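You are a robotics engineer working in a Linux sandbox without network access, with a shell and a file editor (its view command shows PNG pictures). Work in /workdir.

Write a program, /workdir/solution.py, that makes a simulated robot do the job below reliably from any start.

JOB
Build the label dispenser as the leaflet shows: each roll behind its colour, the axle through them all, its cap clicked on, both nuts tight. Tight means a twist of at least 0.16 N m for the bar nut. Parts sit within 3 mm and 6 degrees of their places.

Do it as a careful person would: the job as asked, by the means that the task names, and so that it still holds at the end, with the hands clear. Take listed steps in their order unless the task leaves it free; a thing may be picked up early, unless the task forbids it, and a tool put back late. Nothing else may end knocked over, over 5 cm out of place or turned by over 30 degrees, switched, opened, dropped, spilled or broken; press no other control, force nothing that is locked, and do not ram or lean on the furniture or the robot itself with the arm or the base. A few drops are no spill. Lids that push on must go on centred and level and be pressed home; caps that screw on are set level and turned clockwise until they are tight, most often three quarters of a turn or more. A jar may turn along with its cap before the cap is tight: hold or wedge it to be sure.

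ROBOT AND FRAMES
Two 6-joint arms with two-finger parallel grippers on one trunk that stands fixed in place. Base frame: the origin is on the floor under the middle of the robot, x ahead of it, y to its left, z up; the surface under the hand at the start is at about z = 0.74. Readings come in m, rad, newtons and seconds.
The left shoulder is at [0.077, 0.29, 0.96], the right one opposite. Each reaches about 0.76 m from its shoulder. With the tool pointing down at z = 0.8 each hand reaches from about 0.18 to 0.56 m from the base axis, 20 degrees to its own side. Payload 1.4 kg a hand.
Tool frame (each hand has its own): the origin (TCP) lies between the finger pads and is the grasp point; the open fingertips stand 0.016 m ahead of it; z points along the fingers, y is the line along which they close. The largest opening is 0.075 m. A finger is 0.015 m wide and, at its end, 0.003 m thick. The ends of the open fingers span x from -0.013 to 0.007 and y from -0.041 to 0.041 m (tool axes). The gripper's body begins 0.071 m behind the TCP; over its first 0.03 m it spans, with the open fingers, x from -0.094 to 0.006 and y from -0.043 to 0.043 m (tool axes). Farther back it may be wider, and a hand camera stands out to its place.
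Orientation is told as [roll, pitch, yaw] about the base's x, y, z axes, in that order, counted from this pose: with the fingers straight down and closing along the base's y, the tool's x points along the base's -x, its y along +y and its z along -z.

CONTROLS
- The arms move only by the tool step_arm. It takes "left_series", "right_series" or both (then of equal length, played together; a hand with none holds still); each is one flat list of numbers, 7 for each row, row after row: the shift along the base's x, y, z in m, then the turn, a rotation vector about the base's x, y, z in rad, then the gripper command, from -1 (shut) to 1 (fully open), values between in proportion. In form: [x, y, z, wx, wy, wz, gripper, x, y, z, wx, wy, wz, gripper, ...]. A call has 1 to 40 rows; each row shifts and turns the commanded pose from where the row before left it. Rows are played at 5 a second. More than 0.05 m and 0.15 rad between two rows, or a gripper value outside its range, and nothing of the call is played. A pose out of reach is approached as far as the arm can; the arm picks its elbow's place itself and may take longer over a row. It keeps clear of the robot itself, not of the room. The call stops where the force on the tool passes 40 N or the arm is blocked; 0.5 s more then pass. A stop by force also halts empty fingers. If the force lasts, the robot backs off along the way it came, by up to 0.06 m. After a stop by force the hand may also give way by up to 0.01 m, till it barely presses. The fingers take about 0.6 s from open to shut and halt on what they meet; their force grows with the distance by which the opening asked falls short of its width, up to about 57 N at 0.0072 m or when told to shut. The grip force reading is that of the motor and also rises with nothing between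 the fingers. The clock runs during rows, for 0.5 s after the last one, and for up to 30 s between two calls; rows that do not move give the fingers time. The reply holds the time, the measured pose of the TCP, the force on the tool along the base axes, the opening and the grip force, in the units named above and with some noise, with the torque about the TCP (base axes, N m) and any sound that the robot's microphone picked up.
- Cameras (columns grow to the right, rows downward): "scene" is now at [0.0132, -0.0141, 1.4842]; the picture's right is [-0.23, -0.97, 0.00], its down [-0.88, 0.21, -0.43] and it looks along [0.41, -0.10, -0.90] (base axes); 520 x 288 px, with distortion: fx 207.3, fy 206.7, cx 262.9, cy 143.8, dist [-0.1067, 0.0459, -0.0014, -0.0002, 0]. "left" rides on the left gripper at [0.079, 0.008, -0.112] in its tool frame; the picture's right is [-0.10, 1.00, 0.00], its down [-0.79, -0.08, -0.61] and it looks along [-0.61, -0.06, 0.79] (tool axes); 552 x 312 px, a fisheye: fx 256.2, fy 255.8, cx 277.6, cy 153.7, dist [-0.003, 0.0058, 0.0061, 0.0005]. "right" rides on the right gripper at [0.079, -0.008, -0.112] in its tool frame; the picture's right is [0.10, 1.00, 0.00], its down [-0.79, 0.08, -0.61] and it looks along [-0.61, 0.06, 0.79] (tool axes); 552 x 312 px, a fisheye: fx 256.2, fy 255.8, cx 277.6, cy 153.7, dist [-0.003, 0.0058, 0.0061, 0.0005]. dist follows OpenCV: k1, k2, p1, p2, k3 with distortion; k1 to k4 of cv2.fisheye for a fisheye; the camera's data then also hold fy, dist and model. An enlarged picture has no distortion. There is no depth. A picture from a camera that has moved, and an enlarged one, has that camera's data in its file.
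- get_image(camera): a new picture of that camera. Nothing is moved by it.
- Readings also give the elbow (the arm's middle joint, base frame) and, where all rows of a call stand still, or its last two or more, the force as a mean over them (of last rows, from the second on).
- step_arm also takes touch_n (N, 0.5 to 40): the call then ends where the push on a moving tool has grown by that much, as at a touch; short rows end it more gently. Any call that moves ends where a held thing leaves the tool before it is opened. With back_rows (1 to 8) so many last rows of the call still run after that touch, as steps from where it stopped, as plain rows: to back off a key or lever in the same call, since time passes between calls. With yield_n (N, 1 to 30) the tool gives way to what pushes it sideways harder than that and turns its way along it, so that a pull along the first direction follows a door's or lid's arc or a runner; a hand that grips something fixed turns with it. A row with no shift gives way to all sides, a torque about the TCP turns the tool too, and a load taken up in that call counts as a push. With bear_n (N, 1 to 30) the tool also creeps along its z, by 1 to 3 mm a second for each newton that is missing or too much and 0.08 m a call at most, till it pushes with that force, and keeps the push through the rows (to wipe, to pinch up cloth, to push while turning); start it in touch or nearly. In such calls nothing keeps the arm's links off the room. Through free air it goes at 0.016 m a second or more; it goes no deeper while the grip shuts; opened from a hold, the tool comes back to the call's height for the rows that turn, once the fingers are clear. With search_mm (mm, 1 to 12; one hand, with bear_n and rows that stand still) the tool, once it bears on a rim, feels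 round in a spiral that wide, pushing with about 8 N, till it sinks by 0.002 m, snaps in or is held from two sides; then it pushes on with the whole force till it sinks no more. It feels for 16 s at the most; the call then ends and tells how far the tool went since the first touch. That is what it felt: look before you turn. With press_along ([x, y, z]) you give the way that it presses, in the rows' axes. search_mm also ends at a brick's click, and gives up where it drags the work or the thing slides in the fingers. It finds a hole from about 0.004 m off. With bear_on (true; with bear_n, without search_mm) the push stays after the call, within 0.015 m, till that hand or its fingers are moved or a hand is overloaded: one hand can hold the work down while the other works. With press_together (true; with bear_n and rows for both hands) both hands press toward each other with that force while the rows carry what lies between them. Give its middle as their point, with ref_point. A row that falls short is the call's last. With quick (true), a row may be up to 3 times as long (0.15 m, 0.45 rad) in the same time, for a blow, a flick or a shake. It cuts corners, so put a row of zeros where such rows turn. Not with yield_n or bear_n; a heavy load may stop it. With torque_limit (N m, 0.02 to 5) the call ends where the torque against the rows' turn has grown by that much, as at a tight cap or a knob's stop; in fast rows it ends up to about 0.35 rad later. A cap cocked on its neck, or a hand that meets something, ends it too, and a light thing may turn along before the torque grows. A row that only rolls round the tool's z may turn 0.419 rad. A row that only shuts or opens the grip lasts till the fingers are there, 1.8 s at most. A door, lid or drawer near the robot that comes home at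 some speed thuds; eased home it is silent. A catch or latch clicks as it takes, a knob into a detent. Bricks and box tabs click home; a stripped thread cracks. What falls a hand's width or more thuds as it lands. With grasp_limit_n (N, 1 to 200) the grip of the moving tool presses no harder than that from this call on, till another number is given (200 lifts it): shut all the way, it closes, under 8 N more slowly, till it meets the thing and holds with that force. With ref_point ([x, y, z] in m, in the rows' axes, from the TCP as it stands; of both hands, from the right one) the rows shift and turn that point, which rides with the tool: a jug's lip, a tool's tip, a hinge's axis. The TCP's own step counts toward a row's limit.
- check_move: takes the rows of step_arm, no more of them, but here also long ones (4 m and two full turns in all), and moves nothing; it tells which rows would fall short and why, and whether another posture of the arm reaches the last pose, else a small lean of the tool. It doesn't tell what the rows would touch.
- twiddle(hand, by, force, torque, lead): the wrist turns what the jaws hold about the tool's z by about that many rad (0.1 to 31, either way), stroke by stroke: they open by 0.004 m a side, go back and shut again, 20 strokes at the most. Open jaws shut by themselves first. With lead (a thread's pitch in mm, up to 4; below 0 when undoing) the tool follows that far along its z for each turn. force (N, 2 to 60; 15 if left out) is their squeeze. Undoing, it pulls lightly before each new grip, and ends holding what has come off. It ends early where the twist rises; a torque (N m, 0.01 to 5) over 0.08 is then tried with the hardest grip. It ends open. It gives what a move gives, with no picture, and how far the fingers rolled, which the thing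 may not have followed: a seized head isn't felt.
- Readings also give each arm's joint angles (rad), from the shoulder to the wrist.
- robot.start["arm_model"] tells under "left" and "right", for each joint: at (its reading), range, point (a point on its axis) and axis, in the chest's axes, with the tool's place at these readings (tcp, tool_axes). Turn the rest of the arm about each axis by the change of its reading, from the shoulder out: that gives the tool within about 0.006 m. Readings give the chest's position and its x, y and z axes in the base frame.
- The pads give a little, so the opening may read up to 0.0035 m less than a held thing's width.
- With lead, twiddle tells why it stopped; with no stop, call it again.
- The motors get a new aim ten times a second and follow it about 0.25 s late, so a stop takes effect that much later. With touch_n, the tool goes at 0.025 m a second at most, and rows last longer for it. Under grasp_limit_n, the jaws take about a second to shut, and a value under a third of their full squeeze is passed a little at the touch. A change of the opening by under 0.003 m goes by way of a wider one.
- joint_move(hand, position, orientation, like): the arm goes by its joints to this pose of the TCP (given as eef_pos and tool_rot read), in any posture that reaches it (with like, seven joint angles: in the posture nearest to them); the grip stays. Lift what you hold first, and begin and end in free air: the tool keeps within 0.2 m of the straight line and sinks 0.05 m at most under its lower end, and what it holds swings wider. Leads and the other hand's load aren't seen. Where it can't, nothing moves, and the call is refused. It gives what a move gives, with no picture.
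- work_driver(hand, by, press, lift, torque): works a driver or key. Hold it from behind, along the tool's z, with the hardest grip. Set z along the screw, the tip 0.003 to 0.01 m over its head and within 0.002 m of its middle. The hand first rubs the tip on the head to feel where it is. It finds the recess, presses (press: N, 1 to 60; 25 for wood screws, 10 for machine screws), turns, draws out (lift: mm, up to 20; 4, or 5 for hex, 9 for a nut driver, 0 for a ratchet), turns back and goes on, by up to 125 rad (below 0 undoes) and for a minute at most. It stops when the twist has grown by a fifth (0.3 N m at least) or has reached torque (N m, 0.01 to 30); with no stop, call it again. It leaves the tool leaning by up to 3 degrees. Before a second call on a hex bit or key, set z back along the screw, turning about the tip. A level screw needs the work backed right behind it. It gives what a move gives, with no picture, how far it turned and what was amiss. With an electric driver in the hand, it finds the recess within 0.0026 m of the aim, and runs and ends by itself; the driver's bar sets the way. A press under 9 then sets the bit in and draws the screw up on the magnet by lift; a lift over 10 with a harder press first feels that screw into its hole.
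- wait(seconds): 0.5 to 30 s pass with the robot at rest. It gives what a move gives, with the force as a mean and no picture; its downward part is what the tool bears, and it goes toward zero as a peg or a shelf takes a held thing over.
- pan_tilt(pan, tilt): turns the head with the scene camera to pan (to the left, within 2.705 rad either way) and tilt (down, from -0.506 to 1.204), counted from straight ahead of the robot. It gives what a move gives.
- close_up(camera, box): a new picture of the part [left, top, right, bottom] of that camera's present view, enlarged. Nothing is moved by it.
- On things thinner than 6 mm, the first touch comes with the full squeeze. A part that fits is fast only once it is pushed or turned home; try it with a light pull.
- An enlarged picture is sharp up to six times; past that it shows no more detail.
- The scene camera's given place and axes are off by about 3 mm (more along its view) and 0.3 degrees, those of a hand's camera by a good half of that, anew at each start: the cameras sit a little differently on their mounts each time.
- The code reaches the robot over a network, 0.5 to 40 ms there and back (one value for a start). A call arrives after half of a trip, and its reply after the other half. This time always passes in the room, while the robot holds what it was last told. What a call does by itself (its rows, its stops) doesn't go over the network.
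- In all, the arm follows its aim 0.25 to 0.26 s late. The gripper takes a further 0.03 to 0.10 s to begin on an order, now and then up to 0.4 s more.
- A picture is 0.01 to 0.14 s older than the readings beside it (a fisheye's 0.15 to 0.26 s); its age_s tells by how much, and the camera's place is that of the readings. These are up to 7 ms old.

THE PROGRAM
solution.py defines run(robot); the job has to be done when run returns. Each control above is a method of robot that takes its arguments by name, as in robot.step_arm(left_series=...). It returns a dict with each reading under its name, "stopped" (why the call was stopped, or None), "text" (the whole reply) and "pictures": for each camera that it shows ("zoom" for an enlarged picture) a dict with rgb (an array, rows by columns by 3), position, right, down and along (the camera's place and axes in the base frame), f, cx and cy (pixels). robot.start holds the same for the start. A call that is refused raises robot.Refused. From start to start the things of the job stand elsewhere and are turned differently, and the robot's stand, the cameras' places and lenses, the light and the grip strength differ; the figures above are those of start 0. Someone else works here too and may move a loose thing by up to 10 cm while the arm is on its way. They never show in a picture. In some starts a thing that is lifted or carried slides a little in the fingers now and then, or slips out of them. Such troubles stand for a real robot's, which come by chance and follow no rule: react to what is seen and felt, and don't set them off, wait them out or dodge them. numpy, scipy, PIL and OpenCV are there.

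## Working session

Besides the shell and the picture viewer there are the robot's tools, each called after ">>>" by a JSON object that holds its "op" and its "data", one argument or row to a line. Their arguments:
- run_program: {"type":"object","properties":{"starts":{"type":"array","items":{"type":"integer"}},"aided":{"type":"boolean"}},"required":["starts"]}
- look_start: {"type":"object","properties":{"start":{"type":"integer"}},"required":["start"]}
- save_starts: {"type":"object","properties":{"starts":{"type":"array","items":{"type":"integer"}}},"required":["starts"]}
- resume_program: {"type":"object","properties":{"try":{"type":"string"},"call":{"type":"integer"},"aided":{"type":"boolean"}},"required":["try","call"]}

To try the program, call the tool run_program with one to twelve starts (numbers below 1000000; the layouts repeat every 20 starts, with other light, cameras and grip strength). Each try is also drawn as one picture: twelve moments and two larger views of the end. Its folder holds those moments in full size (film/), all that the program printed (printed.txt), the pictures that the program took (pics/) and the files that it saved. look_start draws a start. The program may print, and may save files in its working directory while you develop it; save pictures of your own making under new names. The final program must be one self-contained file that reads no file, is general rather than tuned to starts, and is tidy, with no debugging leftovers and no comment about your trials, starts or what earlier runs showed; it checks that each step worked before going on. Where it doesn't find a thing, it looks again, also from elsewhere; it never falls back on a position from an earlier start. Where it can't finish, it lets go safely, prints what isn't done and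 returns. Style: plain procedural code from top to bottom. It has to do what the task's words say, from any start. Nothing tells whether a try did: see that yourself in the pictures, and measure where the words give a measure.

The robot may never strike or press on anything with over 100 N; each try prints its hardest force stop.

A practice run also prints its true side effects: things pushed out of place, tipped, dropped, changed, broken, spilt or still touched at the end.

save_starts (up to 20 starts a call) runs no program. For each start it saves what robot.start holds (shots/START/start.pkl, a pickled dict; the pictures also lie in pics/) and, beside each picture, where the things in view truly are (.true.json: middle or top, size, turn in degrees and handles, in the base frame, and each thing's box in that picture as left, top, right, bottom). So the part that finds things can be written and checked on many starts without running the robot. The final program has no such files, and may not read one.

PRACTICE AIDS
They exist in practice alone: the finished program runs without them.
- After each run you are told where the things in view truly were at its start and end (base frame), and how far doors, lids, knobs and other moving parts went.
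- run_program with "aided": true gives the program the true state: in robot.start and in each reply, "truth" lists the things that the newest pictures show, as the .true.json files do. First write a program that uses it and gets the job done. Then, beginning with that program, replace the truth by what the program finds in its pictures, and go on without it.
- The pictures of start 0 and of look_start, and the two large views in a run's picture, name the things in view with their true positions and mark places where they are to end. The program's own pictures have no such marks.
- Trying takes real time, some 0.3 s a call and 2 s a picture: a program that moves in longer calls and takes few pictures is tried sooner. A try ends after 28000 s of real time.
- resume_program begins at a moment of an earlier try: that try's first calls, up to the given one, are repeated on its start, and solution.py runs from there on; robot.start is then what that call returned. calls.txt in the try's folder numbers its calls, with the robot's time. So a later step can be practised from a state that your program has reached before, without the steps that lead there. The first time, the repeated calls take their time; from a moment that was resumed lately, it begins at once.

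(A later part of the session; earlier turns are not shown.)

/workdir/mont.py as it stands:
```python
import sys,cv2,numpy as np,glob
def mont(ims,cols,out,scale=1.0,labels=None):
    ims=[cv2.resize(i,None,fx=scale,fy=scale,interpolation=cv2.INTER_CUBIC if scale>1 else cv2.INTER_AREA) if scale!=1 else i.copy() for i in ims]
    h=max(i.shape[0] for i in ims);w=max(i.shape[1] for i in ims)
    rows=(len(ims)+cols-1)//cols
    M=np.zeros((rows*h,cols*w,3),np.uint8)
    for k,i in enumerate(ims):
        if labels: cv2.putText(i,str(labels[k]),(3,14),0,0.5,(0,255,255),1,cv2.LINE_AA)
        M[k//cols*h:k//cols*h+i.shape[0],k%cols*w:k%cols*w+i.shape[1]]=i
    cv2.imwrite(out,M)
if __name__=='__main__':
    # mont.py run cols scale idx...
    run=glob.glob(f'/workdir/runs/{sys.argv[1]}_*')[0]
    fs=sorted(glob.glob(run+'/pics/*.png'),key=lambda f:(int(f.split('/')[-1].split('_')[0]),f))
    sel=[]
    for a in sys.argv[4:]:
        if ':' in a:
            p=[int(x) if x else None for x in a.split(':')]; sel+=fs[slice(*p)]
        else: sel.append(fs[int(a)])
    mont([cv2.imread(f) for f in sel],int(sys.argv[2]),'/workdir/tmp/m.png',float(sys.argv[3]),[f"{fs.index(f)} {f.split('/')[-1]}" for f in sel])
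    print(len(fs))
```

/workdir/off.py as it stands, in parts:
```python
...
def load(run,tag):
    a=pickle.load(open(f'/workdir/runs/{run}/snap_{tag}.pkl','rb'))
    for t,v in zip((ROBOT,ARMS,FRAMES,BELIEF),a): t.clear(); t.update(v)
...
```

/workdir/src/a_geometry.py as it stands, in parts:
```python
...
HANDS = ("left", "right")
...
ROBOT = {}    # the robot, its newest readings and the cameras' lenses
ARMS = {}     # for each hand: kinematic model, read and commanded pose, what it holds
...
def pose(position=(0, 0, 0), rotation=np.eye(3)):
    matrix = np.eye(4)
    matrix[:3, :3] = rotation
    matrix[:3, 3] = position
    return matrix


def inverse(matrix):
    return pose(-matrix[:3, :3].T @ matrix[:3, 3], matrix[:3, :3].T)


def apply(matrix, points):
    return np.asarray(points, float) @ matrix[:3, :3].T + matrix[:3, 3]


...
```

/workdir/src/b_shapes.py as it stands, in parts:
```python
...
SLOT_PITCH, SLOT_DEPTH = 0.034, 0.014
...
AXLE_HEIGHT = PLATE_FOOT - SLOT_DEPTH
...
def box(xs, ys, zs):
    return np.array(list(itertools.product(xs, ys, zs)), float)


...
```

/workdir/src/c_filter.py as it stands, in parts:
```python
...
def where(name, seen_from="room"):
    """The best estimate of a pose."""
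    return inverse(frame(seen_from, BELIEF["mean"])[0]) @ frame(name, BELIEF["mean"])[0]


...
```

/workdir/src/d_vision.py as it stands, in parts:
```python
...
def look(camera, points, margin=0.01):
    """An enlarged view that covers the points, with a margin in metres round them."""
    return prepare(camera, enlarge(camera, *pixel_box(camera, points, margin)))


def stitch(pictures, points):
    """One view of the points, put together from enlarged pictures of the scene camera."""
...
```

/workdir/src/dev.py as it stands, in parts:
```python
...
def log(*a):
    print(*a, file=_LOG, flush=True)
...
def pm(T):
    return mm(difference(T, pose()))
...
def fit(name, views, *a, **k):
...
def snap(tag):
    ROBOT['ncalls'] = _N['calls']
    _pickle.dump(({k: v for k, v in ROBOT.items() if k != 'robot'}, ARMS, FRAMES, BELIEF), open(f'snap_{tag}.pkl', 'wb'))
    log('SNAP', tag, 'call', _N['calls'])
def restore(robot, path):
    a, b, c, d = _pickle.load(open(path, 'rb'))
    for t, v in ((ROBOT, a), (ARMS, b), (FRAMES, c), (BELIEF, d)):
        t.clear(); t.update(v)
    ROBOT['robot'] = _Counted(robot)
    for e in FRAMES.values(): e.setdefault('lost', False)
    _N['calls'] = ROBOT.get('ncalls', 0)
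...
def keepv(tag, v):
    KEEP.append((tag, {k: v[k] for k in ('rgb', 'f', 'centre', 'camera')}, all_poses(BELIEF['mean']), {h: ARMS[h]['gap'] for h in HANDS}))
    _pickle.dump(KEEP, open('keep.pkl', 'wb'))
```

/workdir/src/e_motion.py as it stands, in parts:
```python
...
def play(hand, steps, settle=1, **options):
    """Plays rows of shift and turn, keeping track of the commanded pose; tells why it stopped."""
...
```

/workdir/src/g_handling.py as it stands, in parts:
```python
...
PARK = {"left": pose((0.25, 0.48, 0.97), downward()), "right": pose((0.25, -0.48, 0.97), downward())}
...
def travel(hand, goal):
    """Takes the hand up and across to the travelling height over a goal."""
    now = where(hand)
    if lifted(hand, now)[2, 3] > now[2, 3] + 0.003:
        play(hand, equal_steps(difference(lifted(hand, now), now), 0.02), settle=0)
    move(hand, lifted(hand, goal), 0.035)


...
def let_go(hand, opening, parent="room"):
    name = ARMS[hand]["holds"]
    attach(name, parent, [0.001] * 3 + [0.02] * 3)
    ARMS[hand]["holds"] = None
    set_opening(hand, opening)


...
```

```bash
cd /workdir; cat src/f_search.py src/g_handling.py src/dev.py build.py
```

```text
# ---------------------------------------------------------------- finding the parts

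def colours(view, name):
    """Hue in degrees, saturation and brightness of the pixels that a part should cover."""
    pixels = project(view, apply(inverse(where(view["camera"])), corners_of(name)))
    mask = np.zeros(view["rgb"].shape[:2], np.uint8)
    cv2.fillConvexPoly(mask, cv2.convexHull(pixels.astype(np.int32)), 1)
    return hsv(view["rgb"][cv2.erode(mask, None) > 0])


def hsv(samples):
    samples = np.vstack([samples, np.zeros(3)]).astype(np.float32)
    return cv2.cvtColor(samples[None] / 255, cv2.COLOR_RGB2HSV)[0].T


def main_hue(hue, saturation, brightness):
    """The hue of the most vivid pixels."""
    total = np.sum((saturation ** 2 * brightness) ** 3 * np.exp(1j * np.radians(hue)))
    return np.angle(total, deg=True) % 360


def hue_gap(first, second):
    return np.abs((first - second + 180) % 360 - 180)


def colour_fits(view, name):
    """Whether the pixels under a part have the colour of its kind."""
    hue, saturation, brightness = colours(view, name)
    kind = FRAMES[name]["kind"]
    if kind == "cap":
        return np.mean((hue_gap(hue, 187) < 20) & (saturation > 0.4)) > 0.5
    if kind == "nut":
        return np.mean((hue_gap(hue, 40) < 20) & (saturation > 0.6)) > 0.4
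    if kind == "roll":
        like = hue_gap(hue, FRAMES[name].get("hue", main_hue(hue, saturation, brightness))) < 12
        return np.mean(like & (saturation > 0.45)) > 0.3
    return kind == "axle" or np.median(saturation) < 0.45


def outline_scores(view, name, rotation, places, tolerance):
    """For many places of a part, how much of its outline has an edge within the tolerance."""
    camera = where(view["camera"])
    distance = np.linalg.norm(places.mean(0) - camera[:3, 3])
    cells = np.round(places[:, :2] / (distance / 5)) @ (1, 1000)
    scores = np.zeros(len(places))
    for cell in np.unique(cells):
        middle = places[cells == cell].mean(0)
        points, _, normals = visible_edges(view, name, {view["camera"]: camera, name: pose(middle, rotation)})
        if len(points) > 20:
            some = ROBOT["random"].permutation(len(points))[:80]
            pixels = project(view, apply(inverse(camera), places[cells == cell, None] + points[some] - middle))
            misses = np.square(nearest_edges(view, pixels, normals[some])).sum(2)
            scores[cells == cell] = np.mean(1 / (1 + misses / (tolerance * view["f"] / distance) ** 2), axis=1)
    return scores


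def sightings(view, name, area, rests, step):
    """The likeliest poses of a part in an area (xs, ys), given the (height, rotation) it may rest in."""
    grid = np.stack(np.meshgrid(*[np.arange(*limits, step) for limits in area]), -1)
    found = []
    for height, rotation in rests:
        places = np.c_[grid.reshape(-1, 2), np.full(grid[..., 0].size, height)]
        scores = outline_scores(view, name, rotation, places, 0.7 * step).reshape(grid.shape[:2])
        peaks = np.flatnonzero(scores == cv2.dilate(scores, np.ones((7, 7))))
        found += [(scores.flat[k], pose(places[k], rotation)) for k in peaks if scores.flat[k] > 0.3]
    return [place for _, place in sorted(found, key=lambda entry: -entry[0])]


def is_taken(name, point):
    """Whether a point lies in a part that is already known."""
    for other, entry in FRAMES.items():
        if other != name and not entry["lost"] and entry["parent"] not in HANDS:
            local = apply(inverse(where(other)), point)
            if any((planes @ (*local, 1)).max() < 0.006 for planes in SHAPES[entry["kind"]]["planes"]):
                return True
    return False


def confirm(view, name, candidates, spread, least):
    """Fits a part at the first of the candidate poses that has its colour and its outline."""
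    tries = 0
    for candidate in candidates[:60]:
        set_frame(name, "room", candidate, spread)
        if not is_taken(name, candidate[:3, 3]) and colour_fits(view, name):
            tries += 1
            if fit(name, [view], least):
                return True
        if tries > 8:
            break
    FRAMES[name]["lost"] = True
    return False


# ---------------------------------------------------------------- picking and placing

TRAVEL_HEIGHT = 0.075   # of the lowest carried point, over the base's top
PARK = {"left": pose((0.25, 0.48, 0.97), downward()), "right": pose((0.25, -0.48, 0.97), downward())}


def hang(hand, rotation):
    """How far the hand, with what it holds, reaches below its tool point when turned this way."""
    names = [name for name, entry in FRAMES.items() if entry["parent"] == hand]
    points = apply(inverse(where(hand)), np.vstack([corners_of(name) for name in names]))
    return -(points @ rotation[2]).min()


def lifted(hand, goal):
    """The pose over a goal in which the hand clears everything on the table."""
    height = where("base")[2, 3] + TRAVEL_HEIGHT + hang(hand, goal[:3, :3])
    return shifted(goal, max(height - goal[2, 3], 0) * Z)


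def travel(hand, goal):
    """Takes the hand up and across to the travelling height over a goal."""
    now = where(hand)
    if lifted(hand, now)[2, 3] > now[2, 3] + 0.003:
        play(hand, equal_steps(difference(lifted(hand, now), now), 0.02), settle=0)
    move(hand, lifted(hand, goal), 0.035)


def room_for(hand, goals):
    """The least room that a joint has left, at these poses and over them."""
    room = np.inf
    for goal, lift in itertools.product(goals, (0, 0.09)):
        room = min(room, reading_for(hand, shifted(goal, lift * Z))[2])
        if room < 0:
            break
    return room


def easiest(options):
    """Of (cost, hand, tool poses, choice), the hand and choice that are cheap and well within reach."""
    best, least = None, np.inf
    for cost, hand, goals, choice in sorted(options, key=lambda option: option[0]):
        if cost >= least:
            break
        room = room_for(hand, goals)
        cost += 3 * max(0.45 - room, 0)
        if room > 0.1 and cost < least:
            best, least = (hand, choice), cost
    return best


def viewpoint(hand, target, distance, best_yaw=0.0):
    """A pose within reach from which the hand's camera sees a point just past the fingertips."""
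    options = []
    for yaw, pitch in itertools.product(np.arange(-4, 5) * 0.3, (0, -0.3, -0.6, -0.9)):
        rotation = downward(yaw, pitch)
        goal = lifted(hand, pose(target - rotation @ (-0.02 * X + distance * Z), rotation))
        options.append((abs(yaw - best_yaw) + abs(pitch), hand, [goal], goal))
    best = easiest(options)


def observe(camera, *names, near=None, margin=0.012):
    """Takes one enlarged picture and fits parts to it; tells whether the first of them was found."""
    view = look(camera, corners_of(names[0]) if near is None else near, margin)
    return [fit(name, [view]) for name in names][0]


def calibrate(hand):
    """Finds the arm's errors by looking at the base, and the camera's by looking at the fingers."""
    for yaw, distance in ((0, 0.16), (1.2, 0.1), (-1.2, 0.1)):
        travel(hand, viewpoint(hand, where("base")[:3, 3], distance, yaw))
        if not observe(hand, "base"):
            raise Trouble(f"the {hand} camera does not find the base")
    tips = apply(where(hand), box((0,), (-0.045, 0.045), (-0.03, 0.016)))
    observe(hand, hand + " finger -1", hand + " finger 1", near=tips, margin=0.004)


def steer(hand, goal, check, tolerance, tries=4):
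    """Looks and corrects till the tool is at the pose that goal() gives; returns the miss."""
    for attempt in range(tries + 1):
        check()
        error = difference(goal(), where(hand))
        miss = max(np.linalg.norm(error[:2]), abs(error[2]) / 2, 0.04 * np.linalg.norm(error[3:]))
        log('      steer', mm(error))
        if miss < tolerance or attempt == tries:
            return miss
        nudge(hand, goal())


def pick(hand, name, grip, opening, width, approach=0.03):
    """Grips a part, with the tool at the pose grip in the part's axes."""
    def check():
        if not observe(hand, name):
            raise Trouble(f"the {name} is not where it was")

    ARMS[hand]["opening"] = opening
    travel(hand, where(name) @ grip)
    check()
    move(hand, shifted(where(name) @ grip, approach * Z), 0.02)
    steer(hand, lambda: shifted(where(name) @ grip, approach * Z), check, 0.002)
    nudge(hand, where(name) @ grip, 0.01)
    steer(hand, lambda: where(name) @ grip, lambda: observe(hand, name), 0.001, 2)
    set_opening(hand, 0)
    if not width - 0.004 < ARMS[hand]["gap"] < width + 0.002:
        raise Trouble(f"the {name} is not between the fingers")
    attach(name, hand, [0.001] * 3 + [0.02] * 3)
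    ARMS[hand]["holds"] = name


def let_go(hand, opening, parent="room"):
    name = ARMS[hand]["holds"]
    attach(name, parent, [0.001] * 3 + [0.02] * 3)
    ARMS[hand]["holds"] = None
    set_opening(hand, opening)


def tool_for(hand, goal):
    """The tool pose that puts the held part at a pose."""
    return goal @ where(hand, ARMS[hand]["holds"])
# ---- development hooks
import time as _time, pickle as _pickle, os as _os
np.set_printoptions(precision=2, suppress=True, linewidth=200)
_LOG = open('log.txt', 'w')
_N = {'calls': 0, 'fit': 0}
def log(*a):
    print(*a, file=_LOG, flush=True)
def mm(v):
    v = np.asarray(v, float)
    return np.r_[v[:3] * 1e3, np.degrees(v[3:])].round(2)
def pm(T):
    return mm(difference(T, pose()))
class _Counted:
    def __init__(s, robot): s._r = robot; s.start = robot.start; s.Refused = robot.Refused
    def __getattr__(s, k):
        f = getattr(s._r, k)
        def g(**kw):
            r = f(**kw); _N['calls'] += 1
            if 'truth' in r: ROBOT['truth'] = r['truth']
            if k not in ('close_up', 'get_image'):
                h = kw.get('hand') or ('left' if 'left_series' in kw else 'right')
                extra = [l for l in r['text'].split('\n') if not l.startswith(('t:', 'left_', 'right_', 'chest', 'head pan', 'left joints', 'right joints'))]
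                n = len(kw.get(h + '_series', [])) // 7
                tot = np.reshape(kw.get(h + '_series', [0] * 7), (-1, 7)).sum(0)
                log(f"#{_N['calls']} t={r.get('t')} {k} {h} n={n} d={mm(tot[:6])}", {a: b for a, b in kw.items() if 'series' not in a and a != 'hand'} or '', 'p', r.get(h + '_eef_pos'), 'F', r.get(h + '_wrist_force'), 'M', r.get(h + '_moment'), 'gap', r.get(h + '_finger_gap'), ' | '.join(extra))
            return r
        return g
_set_up = set_up
def set_up(robot):
    _set_up(_Counted(robot))
_fit = fit
def overlay(view, name, poses, col, im):
    px = expected_edges(view, name, poses)[0]
    for u, v in px: cv2.circle(im, (int(u * 16), int(v * 16)), 14, col, -1, cv2.LINE_AA, 4)
    return im
def fit(name, views, *a, **k):
    before = all_poses(BELIEF['mean']); FRAMES[name].pop('match', None); t0 = _time.time()
    ok = _fit(name, views, *a, **k)
    after = all_poses(BELIEF['mean']); _N['fit'] += 1
    m = FRAMES[name].get('match', {})
    c = views[0]['camera']
    d = difference(before[c] @ inverse(after[c]) @ after[name], before[name])
    log(f"   fit{_N['fit']} {name} {[v['camera'][0] for v in views]} {'ok' if ok else 'FAIL'}", ' '.join(f'{b:.3g}' for b in m.values()), 'moved', mm(d).round(1))
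    _os.makedirs('fits', exist_ok=True)
    for i, v in enumerate(views):
        im = np.ascontiguousarray(v['rgb'][..., ::-1])
        overlay(v, name, after, (0, 255, 0) if ok else (0, 0, 255), im)
        cv2.imwrite(f"fits/{_N['fit']:04d}_{i}.jpg", im)
    return ok
def snap(tag):
    ROBOT['ncalls'] = _N['calls']
    _pickle.dump(({k: v for k, v in ROBOT.items() if k != 'robot'}, ARMS, FRAMES, BELIEF), open(f'snap_{tag}.pkl', 'wb'))
    log('SNAP', tag, 'call', _N['calls'])
def restore(robot, path):
    a, b, c, d = _pickle.load(open(path, 'rb'))
    for t, v in ((ROBOT, a), (ARMS, b), (FRAMES, c), (BELIEF, d)):
        t.clear(); t.update(v)
    ROBOT['robot'] = _Counted(robot)
    for e in FRAMES.values(): e.setdefault('lost', False)
    _N['calls'] = ROBOT.get('ncalls', 0)
def truth_parts(robot):
    T = robot.start['truth']
    bar = [t for t in T if t['name'] == 'guide bar'][0]['centre']
    O = np.array([bar[0] - 0.137, bar[1], 0.771])
    set_frame('base', 'room', pose(O), [0.003, 0.003, 0.003, 1e-4, 1e-4, 0.01], 'base')
    n = 0
    for t in sorted(T, key=lambda t: t['centre'][1]):
        c = np.array(t['centre']) - O; s = [0.002, 0.002, 0.001, 0.01, 0.01, 0.01]
        if t['name'] in ('divider', 'end plate'):
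            n += 1; set_frame(f'plate {n}', 'base', pose(c + 0.008 * Z), s, 'plate'); FRAMES[f'plate {n}']['dark'] = t['name'] == 'end plate'
        elif 'roll' in t['name']: set_frame(t['name'].split()[0] + ' roll', 'base', pose(c), s, 'roll')
        else:
            k = {'axle': 'axle', 'guide bar': 'bar', 'axle cap': 'cap'}[t['name']]; set_frame(k, 'base', pose(c), s, k)


KEEP = []
def keepv(tag, v):
    KEEP.append((tag, {k: v[k] for k in ('rgb', 'f', 'centre', 'camera')}, all_poses(BELIEF['mean']), {h: ARMS[h]['gap'] for h in HANDS}))
    _pickle.dump(KEEP, open('keep.pkl', 'wb'))
import sys,glob
# build.py [exp.py] [--final]
parts=sorted(glob.glob('/workdir/src/[a-z]_*.py'))
s=''.join(open(p).read() for p in parts)
if '--final' not in sys.argv:
    s+='\n\n'+open('/workdir/src/dev.py').read()
    for a in sys.argv[1:]: s+=open(a).read()
else: s=s.rstrip()+'\n'
compile(s,'solution.py','exec')
open('/workdir/solution.py','w').write(s)
```

```bash
cd /workdir; for f in exp2.py exp4.py exp5.py exp6.py exp7.py t2.py off.py fm.py kv.py; do echo "=== $f"; cat $f; done; ls runs; tail -60 runs/015_start3/log.txt
```

```text
=== exp2.py


def run(robot):
    set_up(robot); truth_parts(robot)
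    for h in HANDS: move(h,PARK[h])
    observe('scene','base')
    observe('scene','bar')
    for h in HANDS: calibrate(h); travel(h,PARK[h])
    seat=pose((STUD_X,0,WASHER_HEIGHT+BAR_HEIGHT/2))
    options=[]
    for hand,yaw,pitch,along in itertools.product(HANDS,(-np.pi/2,np.pi/2),(0,-0.25,0.25,-0.5,0.5),(0,-0.03,0.03)):
        R=downward(yaw,pitch); g=pose(np.array([0,along,-0.003])-R@np.array([-0.0057*np.sign(pitch),0,0.0156]),R)
        options.append((abs(pitch)+10*abs(along),hand,[where('bar')@g,where('base')@seat@g],g))
    t=_time.time(); hand,g=easiest(options); log(hand,pm(g),_time.time()-t)
    pick(hand,'bar',g,0.035,0.016)
    over=lambda h: tool_for(hand,where('base')@shifted(seat,h*Z))
    travel(hand,over(0))
    def check():
        v=[look(hand,corners_of('base'),0),look('scene',corners_of('bar'))]
        fit('base',v); fit('bar',v)
    check()
    move(hand,over(0.028),0.02)
    steer(hand,lambda:over(0.025),check,0.0005,6)
    for k in range(5):
        play(hand,[np.r_[-0.003*Z,0,0,0]]*2); check(); log('bar in base',pm(inverse(seat)@where('bar','base')))
    let_go(hand,0.035,'base'); travel(hand,PARK[hand])
    observe('scene','bar','base'); log('bar in base',pm(inverse(seat)@where('bar','base')))
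    snap('bar')
=== exp4.py


def run(robot):
    restore(robot,'/workdir/runs/009_start3/snap_bar.pkl'); _N['calls']=62
    set_frame('bar','base',pose((STUD_X,0,WASHER_HEIGHT+BAR_HEIGHT/2)),[0.0003,0.0005,0.0002,0.001,0.001,0.002])
    for n,p in(('nut 1',(0.1168,0.2747,-0.022)),('nut 2',(0.1092,0.327,-0.022))):
        set_frame(n,'room',where('base')@pose(p),[0.003,0.003,0.002,0.02,0.02,0.001],'nut')
    hand='left'; name='nut 1'
    g=pose((0,0,0.022),downward(0))
    travel(hand,where(name)@g); v=look(hand,corners_of(name)); fit(name,[v]); keepv('nut',v)
    pick(hand,name,g,0.045,0.024)
    seat=pose((STUD_X,STUD_Y,STUD_HEIGHT))
    over=lambda h: tool_for(hand,where('base')@shifted(seat,h*Z))
    travel(hand,over(0))
    def check():
        v=look(hand,[apply(where('base'),seat[:3,3])],0.05)
        fit('base',[v]); fit('bar',[v]); fit(name,[v]); return v
    keepv('held',check())
    move('right',where('base')@pose((-0.052,-0.0,0.06),downward(1.57,-0.7)),settle=2); observe('right','base')
    move(hand,over(0.008),0.02)
    steer(hand,lambda:over(0.004),check,0.0005,5)
    v=look('right',corners_of(name),0.015); keepv('side',v); keepv('held',check())
    snap('over')
    for k in range(3):
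        play(hand,[np.r_[-0.002*Z,0,0,0]]*2); check(); log('nut',pm(inverse(seat)@where(name,'base')))
        v=look('right',corners_of(name),0.015); keepv('side',v)
    snap('on')
=== exp5.py


def run(robot):
    restore(robot,'/workdir/runs/011_start3/snap_on.pkl')
    hand='left'; name='nut 1'; r=ROBOT['robot']
    P=corners_of(name)
    play(hand,[np.r_[0.004*Z,0,0,0]])
    play('right',equal_steps(np.array([0,-0.12,0,0,0,0])))
    observe('right','base')
    stud=np.array([STUD_X,STUD_Y,WASHER_HEIGHT+BAR_HEIGHT])
    def grip(yaw,h): return where('base')@pose(stud+(h+0.022)*Z,downward(yaw))
    yaws=[y for y in np.arange(-3,3,0.1) if reading_for(hand,grip(y,0))[2]>0.2]
    hi,lo=max(yaws),min(yaws); log(hi,lo)
    def check():
        v=look(hand,[apply(where('base'),stud)],0.06)
        _fit('base',[v]); _fit('bar',[v]); _fit(name,[v]); log('nut',pm(inverse(pose(stud))@where(name,'base')),FRAMES[name]['match']['share'])
    h=0.0066; yaw=0
    for k in range(14):
        if h<0.0012: snap('near'); break
        n=int((yaw-lo)/0.13)+1
        ys=np.linspace(yaw,lo,n+1)
        why=follow(hand,[grip(y,h-(yaw-y)/2/np.pi*NUT_PITCH) for y in ys],torque_limit=0.3)
        h-=(yaw-lo)/2/np.pi*NUT_PITCH
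        if why: snap('near'); break
        ARMS[hand]['holds']=None
        set_frame(name,'base',pose(stud+h*Z),[0.0003,0.0003,0.001,0.02,0.02,0.001])
        set_opening(hand,0.034); check(); h=where(name,'base')[2,3]-stud[2]
        if k%3==0: keepv('side',look('right',P,0.015))
        nudge(hand,grip(lo,h))
        follow(hand,[grip(y,h) for y in np.linspace(lo,hi,int((hi-lo)/0.14)+2)])
        steer(hand,lambda:grip(hi,h),check,0.001,2); yaw=hi
        set_opening(hand,0,grasp_limit_n=20)
    keepv('side',look('right',P,0.015))
=== exp6.py


def run(robot):
    restore(robot,'/workdir/runs/013_start3/snap_near.pkl')
    hand='left'; name='nut 1'; r=ROBOT['robot']
    stud=np.array([STUD_X,STUD_Y,WASHER_HEIGHT+BAR_HEIGHT])
    def grip(yaw,h): return where('base')@pose(stud+(h+0.022)*Z,downward(yaw))
    hi,lo=1.3,-2.6
    def check():
        v=look(hand,[apply(where('base'),stud)],0.06)
        _fit('base',[v]); _fit('bar',[v]); _fit(name,[v]); log('nut',pm(inverse(pose(stud))@where(name,'base')),FRAMES[name]['match']['share'])
    h=0.0009
    for force in (20,20,35,200):
        set_opening(hand,0,grasp_limit_n=force)
        ys=np.linspace(hi,lo,31)
        for i in range(0,30 if force==20 else 12,2):
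            follow(hand,[grip(y,h) for y in ys[i:i+3]],settle=2)
            L=ROBOT['last']; log('T',force,i,mm(difference(ARMS[hand]['aim'],ARMS[hand]['read'])),L['left_moment'],L['left_mean force'],L['left_grip_force'],L['left_finger_gap'],L.get('sound'))
        set_frame(name,'base',pose(stud+h*Z),[0.0003,0.0003,0.001,0.02,0.02,0.001])
        set_opening(hand,0.034); check(); h=where(name,'base')[2,3]-stud[2]
        follow(hand,[grip(y,h) for y in ys[:i+3][::-1]])
        steer(hand,lambda:grip(hi,h),check,0.001,2)
    log(list(L.keys()))
    travel(hand,PARK[hand])
=== exp7.py


def run(robot):
    restore(robot,'/workdir/runs/010_start3/snap_cal.pkl'); _N['calls']=28
    hand='left'
    for name,k in(('plate 2',3),('plate 5',-3),('plate 1',-2),('plate 3',-1),('plate 4',0)):
        seat=pose((0,k*SLOT_PITCH,AXLE_HEIGHT))
        options=[]
        for pitch in (0,-0.2,-0.4,-0.6):
            g=pose((0,0,0.016),downward(0,pitch)); options.append((abs(pitch),hand,[where(name)@g,where('base')@seat@g],g))
        hand,g=easiest(options); log('=====',name,pm(inverse(pose(rotation=TOOL_DOWN))@g))
        pick(hand,name,g,0.022,0.005,0.035)
        over=lambda h: tool_for(hand,where('base')@shifted(seat,(SLOT_DEPTH+h)*Z))
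        travel(hand,over(0))
        def check():
            v=look(hand,[apply(where('base'),seat[:3,3]-0.015*Z)],0.05)
            fit('base',[v]); fit(name,[v]); return v
        v=check()
        if k==3:
            keepv('held',v)
            move('right',where('base')@pose((0,-0.08,0.08),downward(1.57,-0.7)),settle=2); observe('right','base')
            v=look('right',corners_of(name),0.005); keepv('side',v); fit(name,[v]); travel('right',PARK['right'])
        move(hand,over(0.008),0.02)
        steer(hand,lambda:over(0.003),check,0.0004,4)
        if k==3: keepv('held',check())
        for j in range(3):
            play(hand,[np.r_[-0.003*Z,0,0,0]]*2); check(); log('plate',pm(inverse(seat)@where(name,'base')))
            if where(name,'base')[2,3]-seat[2,3]>0.0125: snap('stuck'); return
        let_go(hand,0.02,'base'); check(); log('plate',pm(inverse(seat)@where(name,'base')))
    travel(hand,PARK[hand])
    snap('plates')
=== t2.py
exec(open('off.py').read())
for s in (3,6,8,15,1,13):
    load(f'010_start{s}','parked'); k=pickle.load(open(f'runs/010_start{s}/keep.pkl','rb'))
    for e in FRAMES.values(): e['lost']=False
    T={n:where(n) for n in FRAMES if FRAMES[n]['kind'] in('base','bar','axle','plate','roll','cap')}
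    for n in T: FRAMES[n]['lost']=True
    for n in('nut 1','nut 2'): set_frame(n,'room',pose(),np.zeros(6),'nut'); FRAMES[n]['lost']=True
    v=stitch([dict(rgb=t['rgb'],f=t['f'],cx=t['centre'][0],cy=t['centre'][1]) for t in k['tiles']],box((0.19,0.62),(-0.62,0.62),(0.75,0.82)))
    t0=time.time()
    c=sightings(v,'base',((0.25,0.5),(-0.25,0.2)),[(0.765,turn(a*Z)) for a in np.arange(-10,11)*0.05],0.005)
    print(s,v['size'],'base',confirm(v,'base',c,[0.005,0.005,0.01,1e-4,1e-4,0.03],0.85),FRAMES['base']['match'],mm(difference(where('base'),T['base'])),round(time.time()-t0,1))
    B=where('base'); x,y,z=B[:3,3]; z-=BASE_HEIGHT; R=B[:3,:3]; area=((x-0.12,x+0.22),(y-0.5,y+0.6))
    for kind,h,names in(('bar',0.016,['bar']),('axle',0.019,['axle']),('plate',0.046,[f'plate {i}' for i in range(1,8)]),('roll',0.03,[n for n in T if 'roll' in n]),('cap',0.01,['cap']),('nut',0,['nut 1','nut 2'])):
        t0=time.time(); c=sightings(v,names[0],area,[(z+h,R)],0.0025); out=[]
        for n in names:
            ok=confirm(v,n,c,[0.003,0.003,0.002,0.02,0.02,0.02],0.6)
            d=min([np.linalg.norm(where(n,'base')[:3,3]-(inverse(T['base'])@T[m])[:3,3]) for m in T if FRAMES[m]['kind']==kind] or [0])
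            rank=np.argmin([np.linalg.norm(q[:3,3]-where(n)[:3,3]) for q in c])
            hs=colours(v,n)
            out.append(f"{'' if ok else 'FAIL'}r{rank} {FRAMES[n]['match']['share']:.2f} {d*1e3:.1f}"+(f" h{main_hue(*hs):.0f}" if kind=='roll' else f" v{np.median(hs[2]):.2f}" if kind=='plate' else f" {pm(where(n,'base'))}" if kind=='nut' else ''))
        print('  ',kind,round(time.time()-t0,1),' | '.join(out))
    if s==1: cv2.imwrite('tmp/m.png',v['rgb'][...,::-1])
=== off.py
# offline harness: load library + snapshot + tiles
import pickle,glob,sys,time,os
import numpy as np
for p in sorted(glob.glob('/workdir/src/[a-z]_*.py')): exec(open(p).read())
from mont import mont
np.set_printoptions(precision=2,suppress=True,linewidth=200)
def log(*a): print(*a)
def mm(v):
    v=np.asarray(v,float); return np.r_[v[:3]*1e3,np.degrees(v[3:])].round(2)
def pm(T): return mm(difference(T,pose()))
def load(run,tag):
    a=pickle.load(open(f'/workdir/runs/{run}/snap_{tag}.pkl','rb'))
    for t,v in zip((ROBOT,ARMS,FRAMES,BELIEF),a): t.clear(); t.update(v)
def asview(v): return prepare(v['camera'].split()[0],dict(rgb=v['rgb'],f=v['f'],cx=v['centre'][0],cy=v['centre'][1]))
=== fm.py
# fm.py run cols scale fitno...   montage of fit overlays
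import sys,glob,cv2
from mont import mont
run=sorted(glob.glob(f'/workdir/runs/{sys.argv[1]}*'))[0]
fs=[]
for a in sys.argv[4:]:
    r=range(*[int(x) for x in a.split(':')]) if ':' in a else [int(a)]
    for n in r: fs+=sorted(glob.glob(f'{run}/fits/{n:04d}_*.jpg'))
mont([cv2.imread(f) for f in fs],int(sys.argv[2]),'/workdir/tmp/m.png',float(sys.argv[3]),[f.split('/')[-1][:-4] for f in fs])
=== kv.py
import pickle,cv2,numpy as np,sys,glob
from mont import mont
K=pickle.load(open(sorted(glob.glob(f'runs/{sys.argv[1]}*'))[0]+'/keep.pkl','rb'))
print([(i,k[0]) for i,k in enumerate(K)])
idx=[int(a) for a in sys.argv[4:]] or range(len(K))
mont([np.ascontiguousarray(K[i][1]['rgb'][...,::-1]) for i in idx],int(sys.argv[2]),'tmp/m.png',float(sys.argv[3]),[f'{i} {K[i][0]}' for i in idx])
002_start1
003_start3
004_start3
005_start11
005_start3
005_start5
005_start6
006_start3
007_start3
008_start3
009_start3
010_start1
010_start13
010_start15
010_start3
010_start6
010_start8
011_start3
012_start3
013_start3
014_start3
015_start3
      steer [ 0.05  0.37  0.59 -0.13  0.44  0.15]
#82 t=84.1 step_arm left n=3 d=[ 0.  0. -6.  0.  0.  0.]  p [0.3375, -0.0978, 0.8285] F [-3.8, 5.0, 0.2] M [-0.03, -0.05, 0.02] gap 0.0043 
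   fit41 base ['l'] ok 0.957 210 0.462 moved [-0.2 -0.1 -0.1  0.   0.  -0. ]
   fit42 plate 5 ['l'] ok 0.863 80 0.233 moved [-0.   0.   0.  -0.  -0.1  0. ]
plate [ 0.61  0.32 12.03  0.04 -0.32  0.12]
#84 t=85.4 step_arm left n=3 d=[ 0.  0. -6.  0.  0.  0.]  p [0.3383, -0.0974, 0.8236] F [-0.9, 0.2, 1.9] M [0.04, -0.04, 0.01] gap 0.0043 
   fit43 base ['l'] ok 0.962 212 0.49 moved [0.  0.3 0.  0.  0.  0. ]
   fit44 plate 5 ['l'] ok 0.851 74 0.24 moved [-0.  0.  0. -0. -0.  0.]
plate [ 0.89  0.36  7.11  0.07 -0.3   0.17]
#86 t=86.7 step_arm left n=3 d=[ 0.  0. -6.  0.  0.  0.]  p [0.3378, -0.0975, 0.8192] F [1.8, -4.0, 7.3] M [0.01, -0.11, 0.05] gap 0.0043 
   fit45 base ['l'] ok 0.954 217 0.588 moved [-0.3 -0.1 -0.1  0.   0.  -0. ]
   fit46 plate 5 ['l'] ok 0.838 68 0.176 moved [-0.  -0.  -0.  -0.  -0.1  0. ]
plate [ 1.05  0.36  2.97  0.01 -0.43  0.2 ]
#88 t=88.5 step_arm left n=2 d=[0. 0. 0. 0. 0. 0.]  p [0.3377, -0.0979, 0.8201] F [0.6, -0.9, 0.7] M [0.02, -0.02, -0.01] gap 0.0205 
   fit47 base ['l'] ok 0.968 216 1.9 moved [-0.1 -0.4  0.5 -0.1 -0.  -0. ]
   fit48 plate 5 ['l'] ok 0.706 109 0.61 moved [-0.4 -0.2 -0.2 -0.4  0.1 -0.2]
plate [ 0.69  0.17  2.75 -0.39 -0.35 -0.01]
===== plate 1 [  0.     0.   -16.     0.   -22.92   0.  ]
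#90 t=89.8 step_arm left n=3 d=[ 0.    0.   43.89  0.    0.    0.  ]  p [0.3367, -0.0989, 0.8565] F [-0.3, 0.5, -2.7] M [-0.05, -0.02, -0.01] gap 0.0223 
#91 t=92.4 step_arm left n=10 d=[-27.41 284.83   2.43  -0.14  -1.01  -0.18]  p [0.3115, 0.1876, 0.8608] F [2.5, -0.7, -0.2] M [0.01, 0.01, 0.05] gap 0.0223 
   fit49 plate 1 ['l'] ok 0.892 148 0.518 moved [-0.8  1.  -0.4  0.1 -0.  -0. ]
#93 t=93.5 step_arm left n=2 d=[ -0.48   0.49 -16.83   0.1   -0.04  -0.05]  p [0.3097, 0.1879, 0.8452] F [-0.5, -0.3, 2.1] M [0.05, 0.04, 0.02] gap 0.0223 
   fit50 plate 1 ['l'] ok 0.782 156 0.517 moved [-0.3 -0.  -0.5  0.  -0.  -0. ]
      steer [-1.46 -1.28 -1.86 -0.06 -0.13 -0.3 ]
#95 t=95.2 step_arm left n=5 d=[ -1.46  -1.28 -36.86  -0.06  -0.13  -0.3 ]  p [0.3069, 0.186, 0.8087] F [-0.7, 1.1, 1.9] M [0.0, 0.04, -0.01] gap 0.0223 
   fit51 plate 1 ['l'] ok 0.871 155 0.751 moved [-0.5 -0.6  0.1 -0.  -0.  -0.1]
      steer [ 1.09  0.11 -0.59 -0.03  0.09  0.18]
#97 t=96.2 step_arm left n=2 d=[ 1.09  0.11 -0.59 -0.03  0.09  0.18]  p [0.3073, 0.1862, 0.8075] F [-1.0, 1.3, 0.5] M [0.0, 0.06, 0.0] gap 0.0223 
   fit52 plate 1 ['l'] ok 0.813 155 0.953 moved [ 0.4  0.2  0.1  0.  -0.1  0.1]
      steer [ 0.96  0.11  0.81 -0.09 -0.13  0.16]
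#99 t=97.5 step_arm left n=2 d=[0. 0. 0. 0. 0. 0.]  p [0.309, 0.1863, 0.8077] F [-2.3, 1.5, 0.5] M [0.02, -0.05, 0.0] gap 0.0043 
#100 t=99.1 step_arm left n=5 d=[ 0.    0.   95.31  0.    0.    0.  ]  p [0.3095, 0.1858, 0.9027] F [0.7, 0.5, -3.6] M [-0.05, -0.04, 0.0] gap 0.0043 
#101 t=101.4 step_arm left n=9 d=[  28.91 -249.63    4.1     0.37   -0.69    0.05]  p [0.3381, -0.0636, 0.9071] F [-2.9, 5.2, -1.5] M [-0.06, 0.0, -0.02] gap 0.0043 
   fit53 base ['l'] ok 0.895 181 0.328 moved [ 0.5  0.4 -0.1  0.  -0.   0.1]
   fit54 plate 1 ['l'] ok 0.903 103 1.51 moved [ 1.  -0.2  0.9  0.1 -0.8  0. ]
#103 t=103.2 step_arm left n=5 d=[ -0.14   0.15 -68.27  -0.08   0.79   0.05]  p [0.3384, -0.0622, 0.8395] F [0.0, -0.1, 1.8] M [0.04, 0.0, 0.0] gap 0.0043 
   fit55 base ['l'] ok 0.933 223 0.68 moved [ 0.  -0.   0.4 -0.1  0.   0.1]
   fit56 plate 1 ['l'] ok 0.883 111 0.399 moved [-0.  -0.  -0.  -0.  -0.2 -0. ]
      steer [-1.08 -1.38 -6.61 -0.26  0.59  0.13]
#105 t=104.5 step_arm left n=3 d=[-1.08 -1.38 -6.61 -0.26  0.59  0.13]  p [0.3374, -0.0636, 0.8335] F [0.0, -0.4, 2.1] M [0.06, -0.01, 0.01] gap 0.0043 
   fit57 base ['l'] ok 0.941 221 1.33 moved [-0.8 -0.5 -0.  -0.   0.1 -0.1]
   fit58 plate 1 ['l'] ok 0.874 111 0.51 moved [-0.1  0.   0.  -0.  -0.1 -0. ]
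      steer [-0.65 -0.41 -0.6  -0.03  0.38  0.17]
#107 t=105.6 step_arm left n=2 d=[-0.65 -0.41 -0.6  -0.03  0.38  0.17]  p [0.3372, -0.0648, 0.8322] F [0.4, -1.6, 0.9] M [0.04, -0.02, 0.04] gap 0.0043 
   fit59 base ['l'] ok 0.947 243 1.36 moved [-0.2 -0.6 -0.2 -0.2  0.1  0. ]
   fit60 plate 1 ['l'] ok 0.883 111 0.397 moved [-0.  -0.  -0.  -0.  -0.1 -0. ]
      steer [-0.62  0.46  0.52  0.09  0.02 -0.04]
#109 t=106.7 step_arm left n=2 d=[-0.62  0.46  0.52  0.09  0.02 -0.04]  p [0.3365, -0.064, 0.8317] F [-1.6, 1.9, -0.2] M [0.03, -0.04, -0.02] gap 0.0043 
   fit61 base ['l'] ok 0.943 244 2.45 moved [ 0.5  0.6  0.6  0.1 -0.1  0. ]
   fit62 plate 1 ['l'] ok 0.856 111 0.459 moved [-0.  -0.  -0.  -0.  -0.1 -0. ]
      steer [ 0.64  0.13  1.75  0.08 -0.06 -0.03]
#111 t=107.9 step_arm left n=2 d=[ 0.64  0.13  1.75  0.08 -0.06 -0.03]  p [0.3369, -0.065, 0.8334] F [-0.8, 1.4, -1.9] M [0.01, -0.05, -0.02] gap 0.0043 
   fit63 base ['l'] ok 0.947 244 0.912 moved [-0.4 -0.4  0.2  0.  -0.  -0.1]
   fit64 plate 1 ['l'] ok 0.892 111 0.386 moved [-0.   0.   0.  -0.  -0.1 -0. ]
      steer [ 0.24  0.84  0.09  0.12  0.09 -0.02]
#113 t=109.2 step_arm left n=3 d=[ 0.  0. -6.  0.  0.  0.]  p [0.3367, -0.0642, 0.8301] F [1.6, -1.7, 1.6] M [0.04, 0.04, -0.02] gap 0.0043 
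   fit65 base ['l'] ok 0.951 243 0.721 moved [-0.2  0.3 -0.5  0.1  0.   0. ]
   fit66 plate 1 ['l'] ok 0.795 83 0.25 moved [-0.  0.  0. -0. -0. -0.]
plate [-0.43 -0.38 14.01 -0.11 -0.15  0.04]
SNAP stuck call 114
```

View /workdir/start0/pics/000_scene.png

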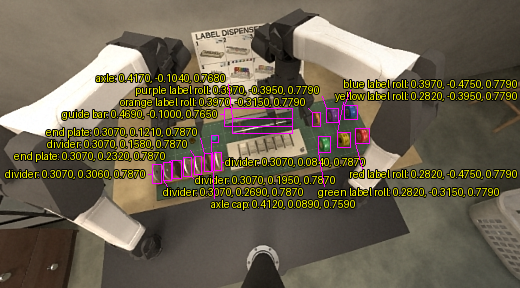

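```bash
cd /workdir; cat > exp8.py <<'EOF'


def run(robot):
    restore(robot,'/workdir/runs/015_start3/snap_stuck.pkl')
    hand='left'; name='plate 1'; k=-2
    seat=pose((0,k*SLOT_PITCH,AXLE_HEIGHT))
    def check():
        v=look(hand,[apply(where('base'),seat[:3,3]-0.015*Z)],0.05)
        fit('base',[v]); fit(name,[v]); log('plate',pm(inverse(seat)@where(name,'base'))); return v
    keepv('stuck',check())
    for j in range(8):
        play(hand,[np.r_[-0.003*Z,0,0,0]],settle=2); v=check()
        if ROBOT['last']['left_wrist_force'][2]>14: break
    keepv('down',v)
    let_go(hand,0.02,'base'); keepv('free',check())
    travel(hand,PARK[hand])
    snap('plates')
EOF
python3 build.py exp8.py
```

```text
(no output)
```

>>> {"op": "resume_program", "data": {
  "try": "015_start3",
  "call": 114,
  "aided": true
}}

```text
start 3: the program ran to its end; ended at 125 s after 19 calls; force stops 0; side effects: none; picture: runs/016_start3/film.png
truly, at the start (base frame, m): end plate middle [0.307, 0.332, 0.787], turned -90.0 degrees; divider middle [0.307, 0.406, 0.787], turned -90.0 degrees; divider middle [0.307, 0.184, 0.787], turned -90.0 degrees; divider middle [0.307, 0.295, 0.787], turned -90.0 degrees; divider middle [0.307, 0.369, 0.787], turned -90.0 degrees; divider middle [0.307, 0.258, 0.787], turned -90.0 degrees; end plate middle [0.307, 0.221, 0.787], turned -90.0 degrees; red label roll middle [0.282, -0.375, 0.779], turned -51.0 degrees; orange label roll middle [0.397, -0.215, 0.779], turned -51.0 degrees; yellow label roll middle [0.282, -0.295, 0.779], turned -51.0 degrees; green label roll middle [0.282, -0.215, 0.779], turned -51.0 degrees; blue label roll middle [0.397, -0.375, 0.779], turned -51.0 degrees; purple label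 roll middle [0.397, -0.295, 0.779], turned -51.0 degrees; axle middle [0.417, -0.004, 0.768], turned -19.0 degrees; guide bar middle [0.469, 0.0, 0.765], turned -90.0 degrees; axle cap middle [0.432, 0.16, 0.759], turned 33.0 degrees
truly, at the end (base frame, m): end plate middle [0.332, -0.102, 0.793], turned -90.0 degrees; divider middle [0.307, 0.406, 0.787], turned -90.0 degrees; divider middle [0.332, -0.068, 0.793], turned -90.0 degrees; divider middle [0.307, 0.295, 0.787], turned -90.0 degrees; divider middle [0.307, 0.369, 0.787], turned -90.0 degrees; divider middle [0.307, 0.258, 0.787], turned -90.0 degrees; end plate middle [0.332, 0.1, 0.793], turned -90.0 degrees; red label roll middle [0.282, -0.375, 0.779], turned 0.0 degrees; orange label roll middle [0.397, -0.215, 0.779], turned 0.0 degrees; yellow label roll middle [0.282, -0.295, 0.779], turned 0.0 degrees; green label roll middle [0.282, -0.215, 0.779], turned 0.0 degrees; blue label roll middle [0.397, -0.375, 0.779], turned 0.0 degrees; purple label roll middle [0.397, -0.295, 0.779], turned 0.0 degrees; axle middle [0.417, -0.004, 0.768], turned -19.0 degrees; guide bar middle [0.469, 0.0, 0.765], turned -90.0 degrees; axle cap middle [0.432, 0.16, 0.759], turned 33.0 degrees
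```

```bash
cd /workdir; grep -v "   fit" runs/016_start3/log.txt; python3 kv.py 016 3 0.9
```

```text
plate [-0.26 -0.41 14.3  -0.11 -0.2   0.01]
#116 t=110.5 step_arm left n=3 d=[ 0.  0. -3.  0.  0.  0.]  p [0.3369, -0.0644, 0.8268] F [-0.5, -0.2, 1.0] M [0.05, 0.02, 0.01] gap 0.0043 
plate [ 0.22 -0.16 11.01 -0.22 -0.51  0.08]
#118 t=111.9 step_arm left n=3 d=[ 0.  0. -3.  0.  0.  0.]  p [0.3369, -0.0644, 0.8235] F [0.6, -0.5, 0.7] M [0.07, 0.01, 0.0] gap 0.0043 
plate [ 0.18 -0.01  7.49 -0.21 -0.6   0.11]
#120 t=113.2 step_arm left n=3 d=[ 0.  0. -3.  0.  0.  0.]  p [0.3367, -0.0643, 0.8211] F [-0.2, 0.8, 2.0] M [0.08, 0.04, 0.01] gap 0.0043 
plate [ 0.16  0.04  4.95 -0.19 -0.68  0.12]
#122 t=114.6 step_arm left n=3 d=[ 0.  0. -3.  0.  0.  0.]  p [0.3367, -0.0645, 0.8183] F [-1.2, 1.2, 2.9] M [0.03, -0.01, 0.03] gap 0.0043 
plate [ 0.25  0.03  2.4  -0.12 -0.69  0.09]
#124 t=115.9 step_arm left n=3 d=[ 0.  0. -3.  0.  0.  0.]  p [0.3367, -0.0643, 0.8176] F [0.1, 0.0, 8.7] M [0.01, -0.05, 0.01] gap 0.0043 
plate [ 0.33 -0.09  2.27 -0.14 -0.81  0.13]
#126 t=117.2 step_arm left n=3 d=[ 0.  0. -3.  0.  0.  0.]  p [0.3371, -0.0642, 0.8169] F [-0.5, 0.3, 12.6] M [0.04, -0.18, 0.06] gap 0.0043 
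plate [ 0.5  -0.26  2.   -0.06 -1.1   0.06]
#128 t=118.6 step_arm left n=3 d=[ 0.  0. -3.  0.  0.  0.]  p [0.3374, -0.0641, 0.816] F [-1.1, -0.4, 16.8] M [0.06, -0.23, 0.07] gap 0.0043 
plate [ 0.46 -0.38  1.76  0.07 -1.35  0.02]
#130 t=119.9 step_arm left n=2 d=[0. 0. 0. 0. 0. 0.]  p [0.3367, -0.0637, 0.8086] F [-0.8, 0.5, 1.6] M [0.09, -0.04, 0.0] gap 0.0205 
plate [-0.21 -0.31  0.96 -0.11 -1.32 -0.04]
#132 t=121.2 step_arm left n=3 d=[ 0.    0.   54.05  0.    0.    0.  ]  p [0.3362, -0.0642, 0.8576] F [1.3, -1.7, -2.2] M [0.02, -0.06, -0.05] gap 0.0205 
#133 t=125.3 step_arm left n=18 d=[-92.84 542.92 112.79  -2.56  22.07   0.3 ]  p [0.2429, 0.4777, 0.9733] F [-2.4, -2.0, -2.4] M [0.03, 0.01, 0.04] gap 0.0205 
SNAP plates call 133
[(0, 'stuck'), (1, 'down'), (2, 'free')]
```

```bash
cd /workdir; ls shots | tr '\n' ' '; cat > t4.py <<'EOF'
exec(open('off.py').read())
import json
load('010_start3','cal')
for h in HANDS: print(h, ARMS[h]['range'].round(2).tolist(), ARMS[h]['points'].round(3).tolist())
for s in range(20):
    fs=glob.glob(f'shots/{s}/pics/*scene*.true.json') or glob.glob(f'shots/{s}/*scene*.true.json')
    if not fs: continue
    T=json.load(open(fs[0]))
    T=T if isinstance(T,list) else T.get('things',T)
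    g=lambda n:[t['centre'] for t in T if t['name']==n]
    bar=g('guide bar')[0]; W=np.array([bar[0]-0.137,bar[1],0.771])
    print(s,W.round(3).tolist(),'cap',(np.array(g('axle cap')[0])-W).round(3).tolist() if g('axle cap') else None, 'ends',sorted(round(c[1]-W[1],3) for c in g('end plate')), 'red',[(np.array(c)-W).round(3).tolist() for c in g('red label roll')])
EOF
python3 t4.py
```

```text
0 1 10 11 12 13 14 15 16 17 18 19 2 3 4 5 6 7 8 9 left [[-2.58, 3.02], [-1.54, 2.06], [0.03, 3.05], [-1.54, 1.54], [0.03, 3.11], [-2.06, 2.06]] [[0.06, 0.3, 0.919], [0.08, 0.296, 0.96], [0.104, 0.292, 1.223], [0.352, 0.247, 1.212], [0.391, 0.24, 1.138], [0.352, 0.247, 1.103]]
right [[-2.58, 3.02], [-1.54, 2.06], [0.03, 3.05], [-1.54, 1.54], [0.03, 3.11], [-2.06, 2.06]] [[0.06, -0.3, 0.919], [0.078, -0.308, 0.96], [0.102, -0.318, 1.223], [0.334, -0.415, 1.209], [0.37, -0.431, 1.135], [0.334, -0.416, 1.099]]
0 [0.332, -0.1, 0.771] cap [0.08, 0.189, -0.012] ends [np.float64(0.221), np.float64(0.332)] red [[-0.05, -0.375, 0.008]]
1 [0.332, -0.1, 0.771] cap [0.11, 0.257, -0.012] ends [np.float64(0.221), np.float64(0.332)] red [[-0.05, -0.375, 0.008]]
2 [0.332, -0.05, 0.771] cap [0.119, 0.204, -0.012] ends [np.float64(0.221), np.float64(0.332)] red [[-0.05, -0.375, 0.008]]
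3 [0.332, 0.0, 0.771] cap [0.1, 0.16, -0.012] ends [np.float64(0.221), np.float64(0.332)] red [[-0.05, -0.375, 0.008]]
4 [0.432, 0.0, 0.771] cap [0.1, 0.22, -0.012] ends [np.float64(0.221), np.float64(0.332)] red [[-0.05, -0.375, 0.008]]
5 [0.382, -0.05, 0.771] cap [0.103, 0.179, -0.012] ends [np.float64(0.221), np.float64(0.332)] red [[-0.05, -0.375, 0.008]]
6 [0.432, -0.1, 0.771] cap [0.1, 0.199, -0.012] ends [np.float64(0.221), np.float64(0.332)] red [[-0.05, -0.375, 0.008]]
7 [0.382, -0.1, 0.771] cap [0.118, 0.176, -0.012] ends [np.float64(0.221), np.float64(0.332)] red [[-0.05, -0.375, 0.008]]
8 [0.382, -0.15, 0.771] cap [0.1, 0.22, -0.012] ends [np.float64(0.221), np.float64(0.332)] red [[-0.05, -0.375, 0.008]]
9 [0.382, 0.0, 0.771] cap [0.098, 0.161, -0.012] ends [np.float64(0.221), np.float64(0.332)] red [[-0.05, -0.375, 0.008]]
10 [0.332, 0.0, 0.771] cap [0.112, 0.275, -0.012] ends [np.float64(0.221), np.float64(0.332)] red [[-0.05, -0.375, 0.008]]
11 [0.332, -0.15, 0.771] cap [0.089, 0.152, -0.012] ends [np.float64(0.221), np.float64(0.332)] red [[-0.05, -0.375, 0.008]]
12 [0.382, 0.0, 0.771] cap [0.084, 0.262, -0.012] ends [np.float64(0.221), np.float64(0.332)] red [[-0.05, -0.375, 0.008]]
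13 [0.432, 0.0, 0.771] cap [0.11, 0.173, -0.012] ends [np.float64(0.221), np.float64(0.332)] red [[-0.05, -0.375, 0.008]]
14 [0.432, -0.05, 0.771] cap [0.089, 0.167, -0.012] ends [np.float64(0.221), np.float64(0.332)] red [[-0.05, -0.375, 0.008]]
15 [0.432, 0.05, 0.771] cap [0.104, 0.207, -0.012] ends [np.float64(0.221), np.float64(0.332)] red [[-0.05, -0.375, 0.008]]
16 [0.332, -0.05, 0.771] cap [0.095, 0.207, -0.012] ends [np.float64(0.221), np.float64(0.332)] red [[-0.05, -0.375, 0.008]]
17 [0.332, -0.05, 0.771] cap [0.091, 0.21, -0.012] ends [np.float64(0.221), np.float64(0.332)] red [[-0.05, -0.375, 0.008]]
18 [0.432, -0.05, 0.771] cap [0.083, 0.276, -0.012] ends [np.float64(0.221), np.float64(0.332)] red [[-0.05, -0.375, 0.008]]
19 [0.382, -0.1, 0.771] cap [0.092, 0.18, -0.012] ends [np.float64(0.221), np.float64(0.332)] red [[-0.05, -0.375, 0.008]]
```

```bash
cd /workdir; cat > t5.py <<'EOF'
exec(open('off.py').read())
ims=[]
for s in (15,8):
    load(f'010_start{s}','parked'); k=pickle.load(open(f'runs/010_start{s}/keep.pkl','rb'))
    v=stitch([dict(rgb=t['rgb'],f=t['f'],cx=t['centre'][0],cy=t['centre'][1]) for t in k['tiles']],box((0.19,0.72),(-0.62,0.62),(0.75,0.82)))
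    print(v['size'],len(k['tiles']))
    ims.append(v['rgb'][...,::-1])
cv2.imwrite('tmp/m.png',ims[0])
EOF
python3 t5.py
```

```text
[1569  822] 8
[1574  706] 8
```

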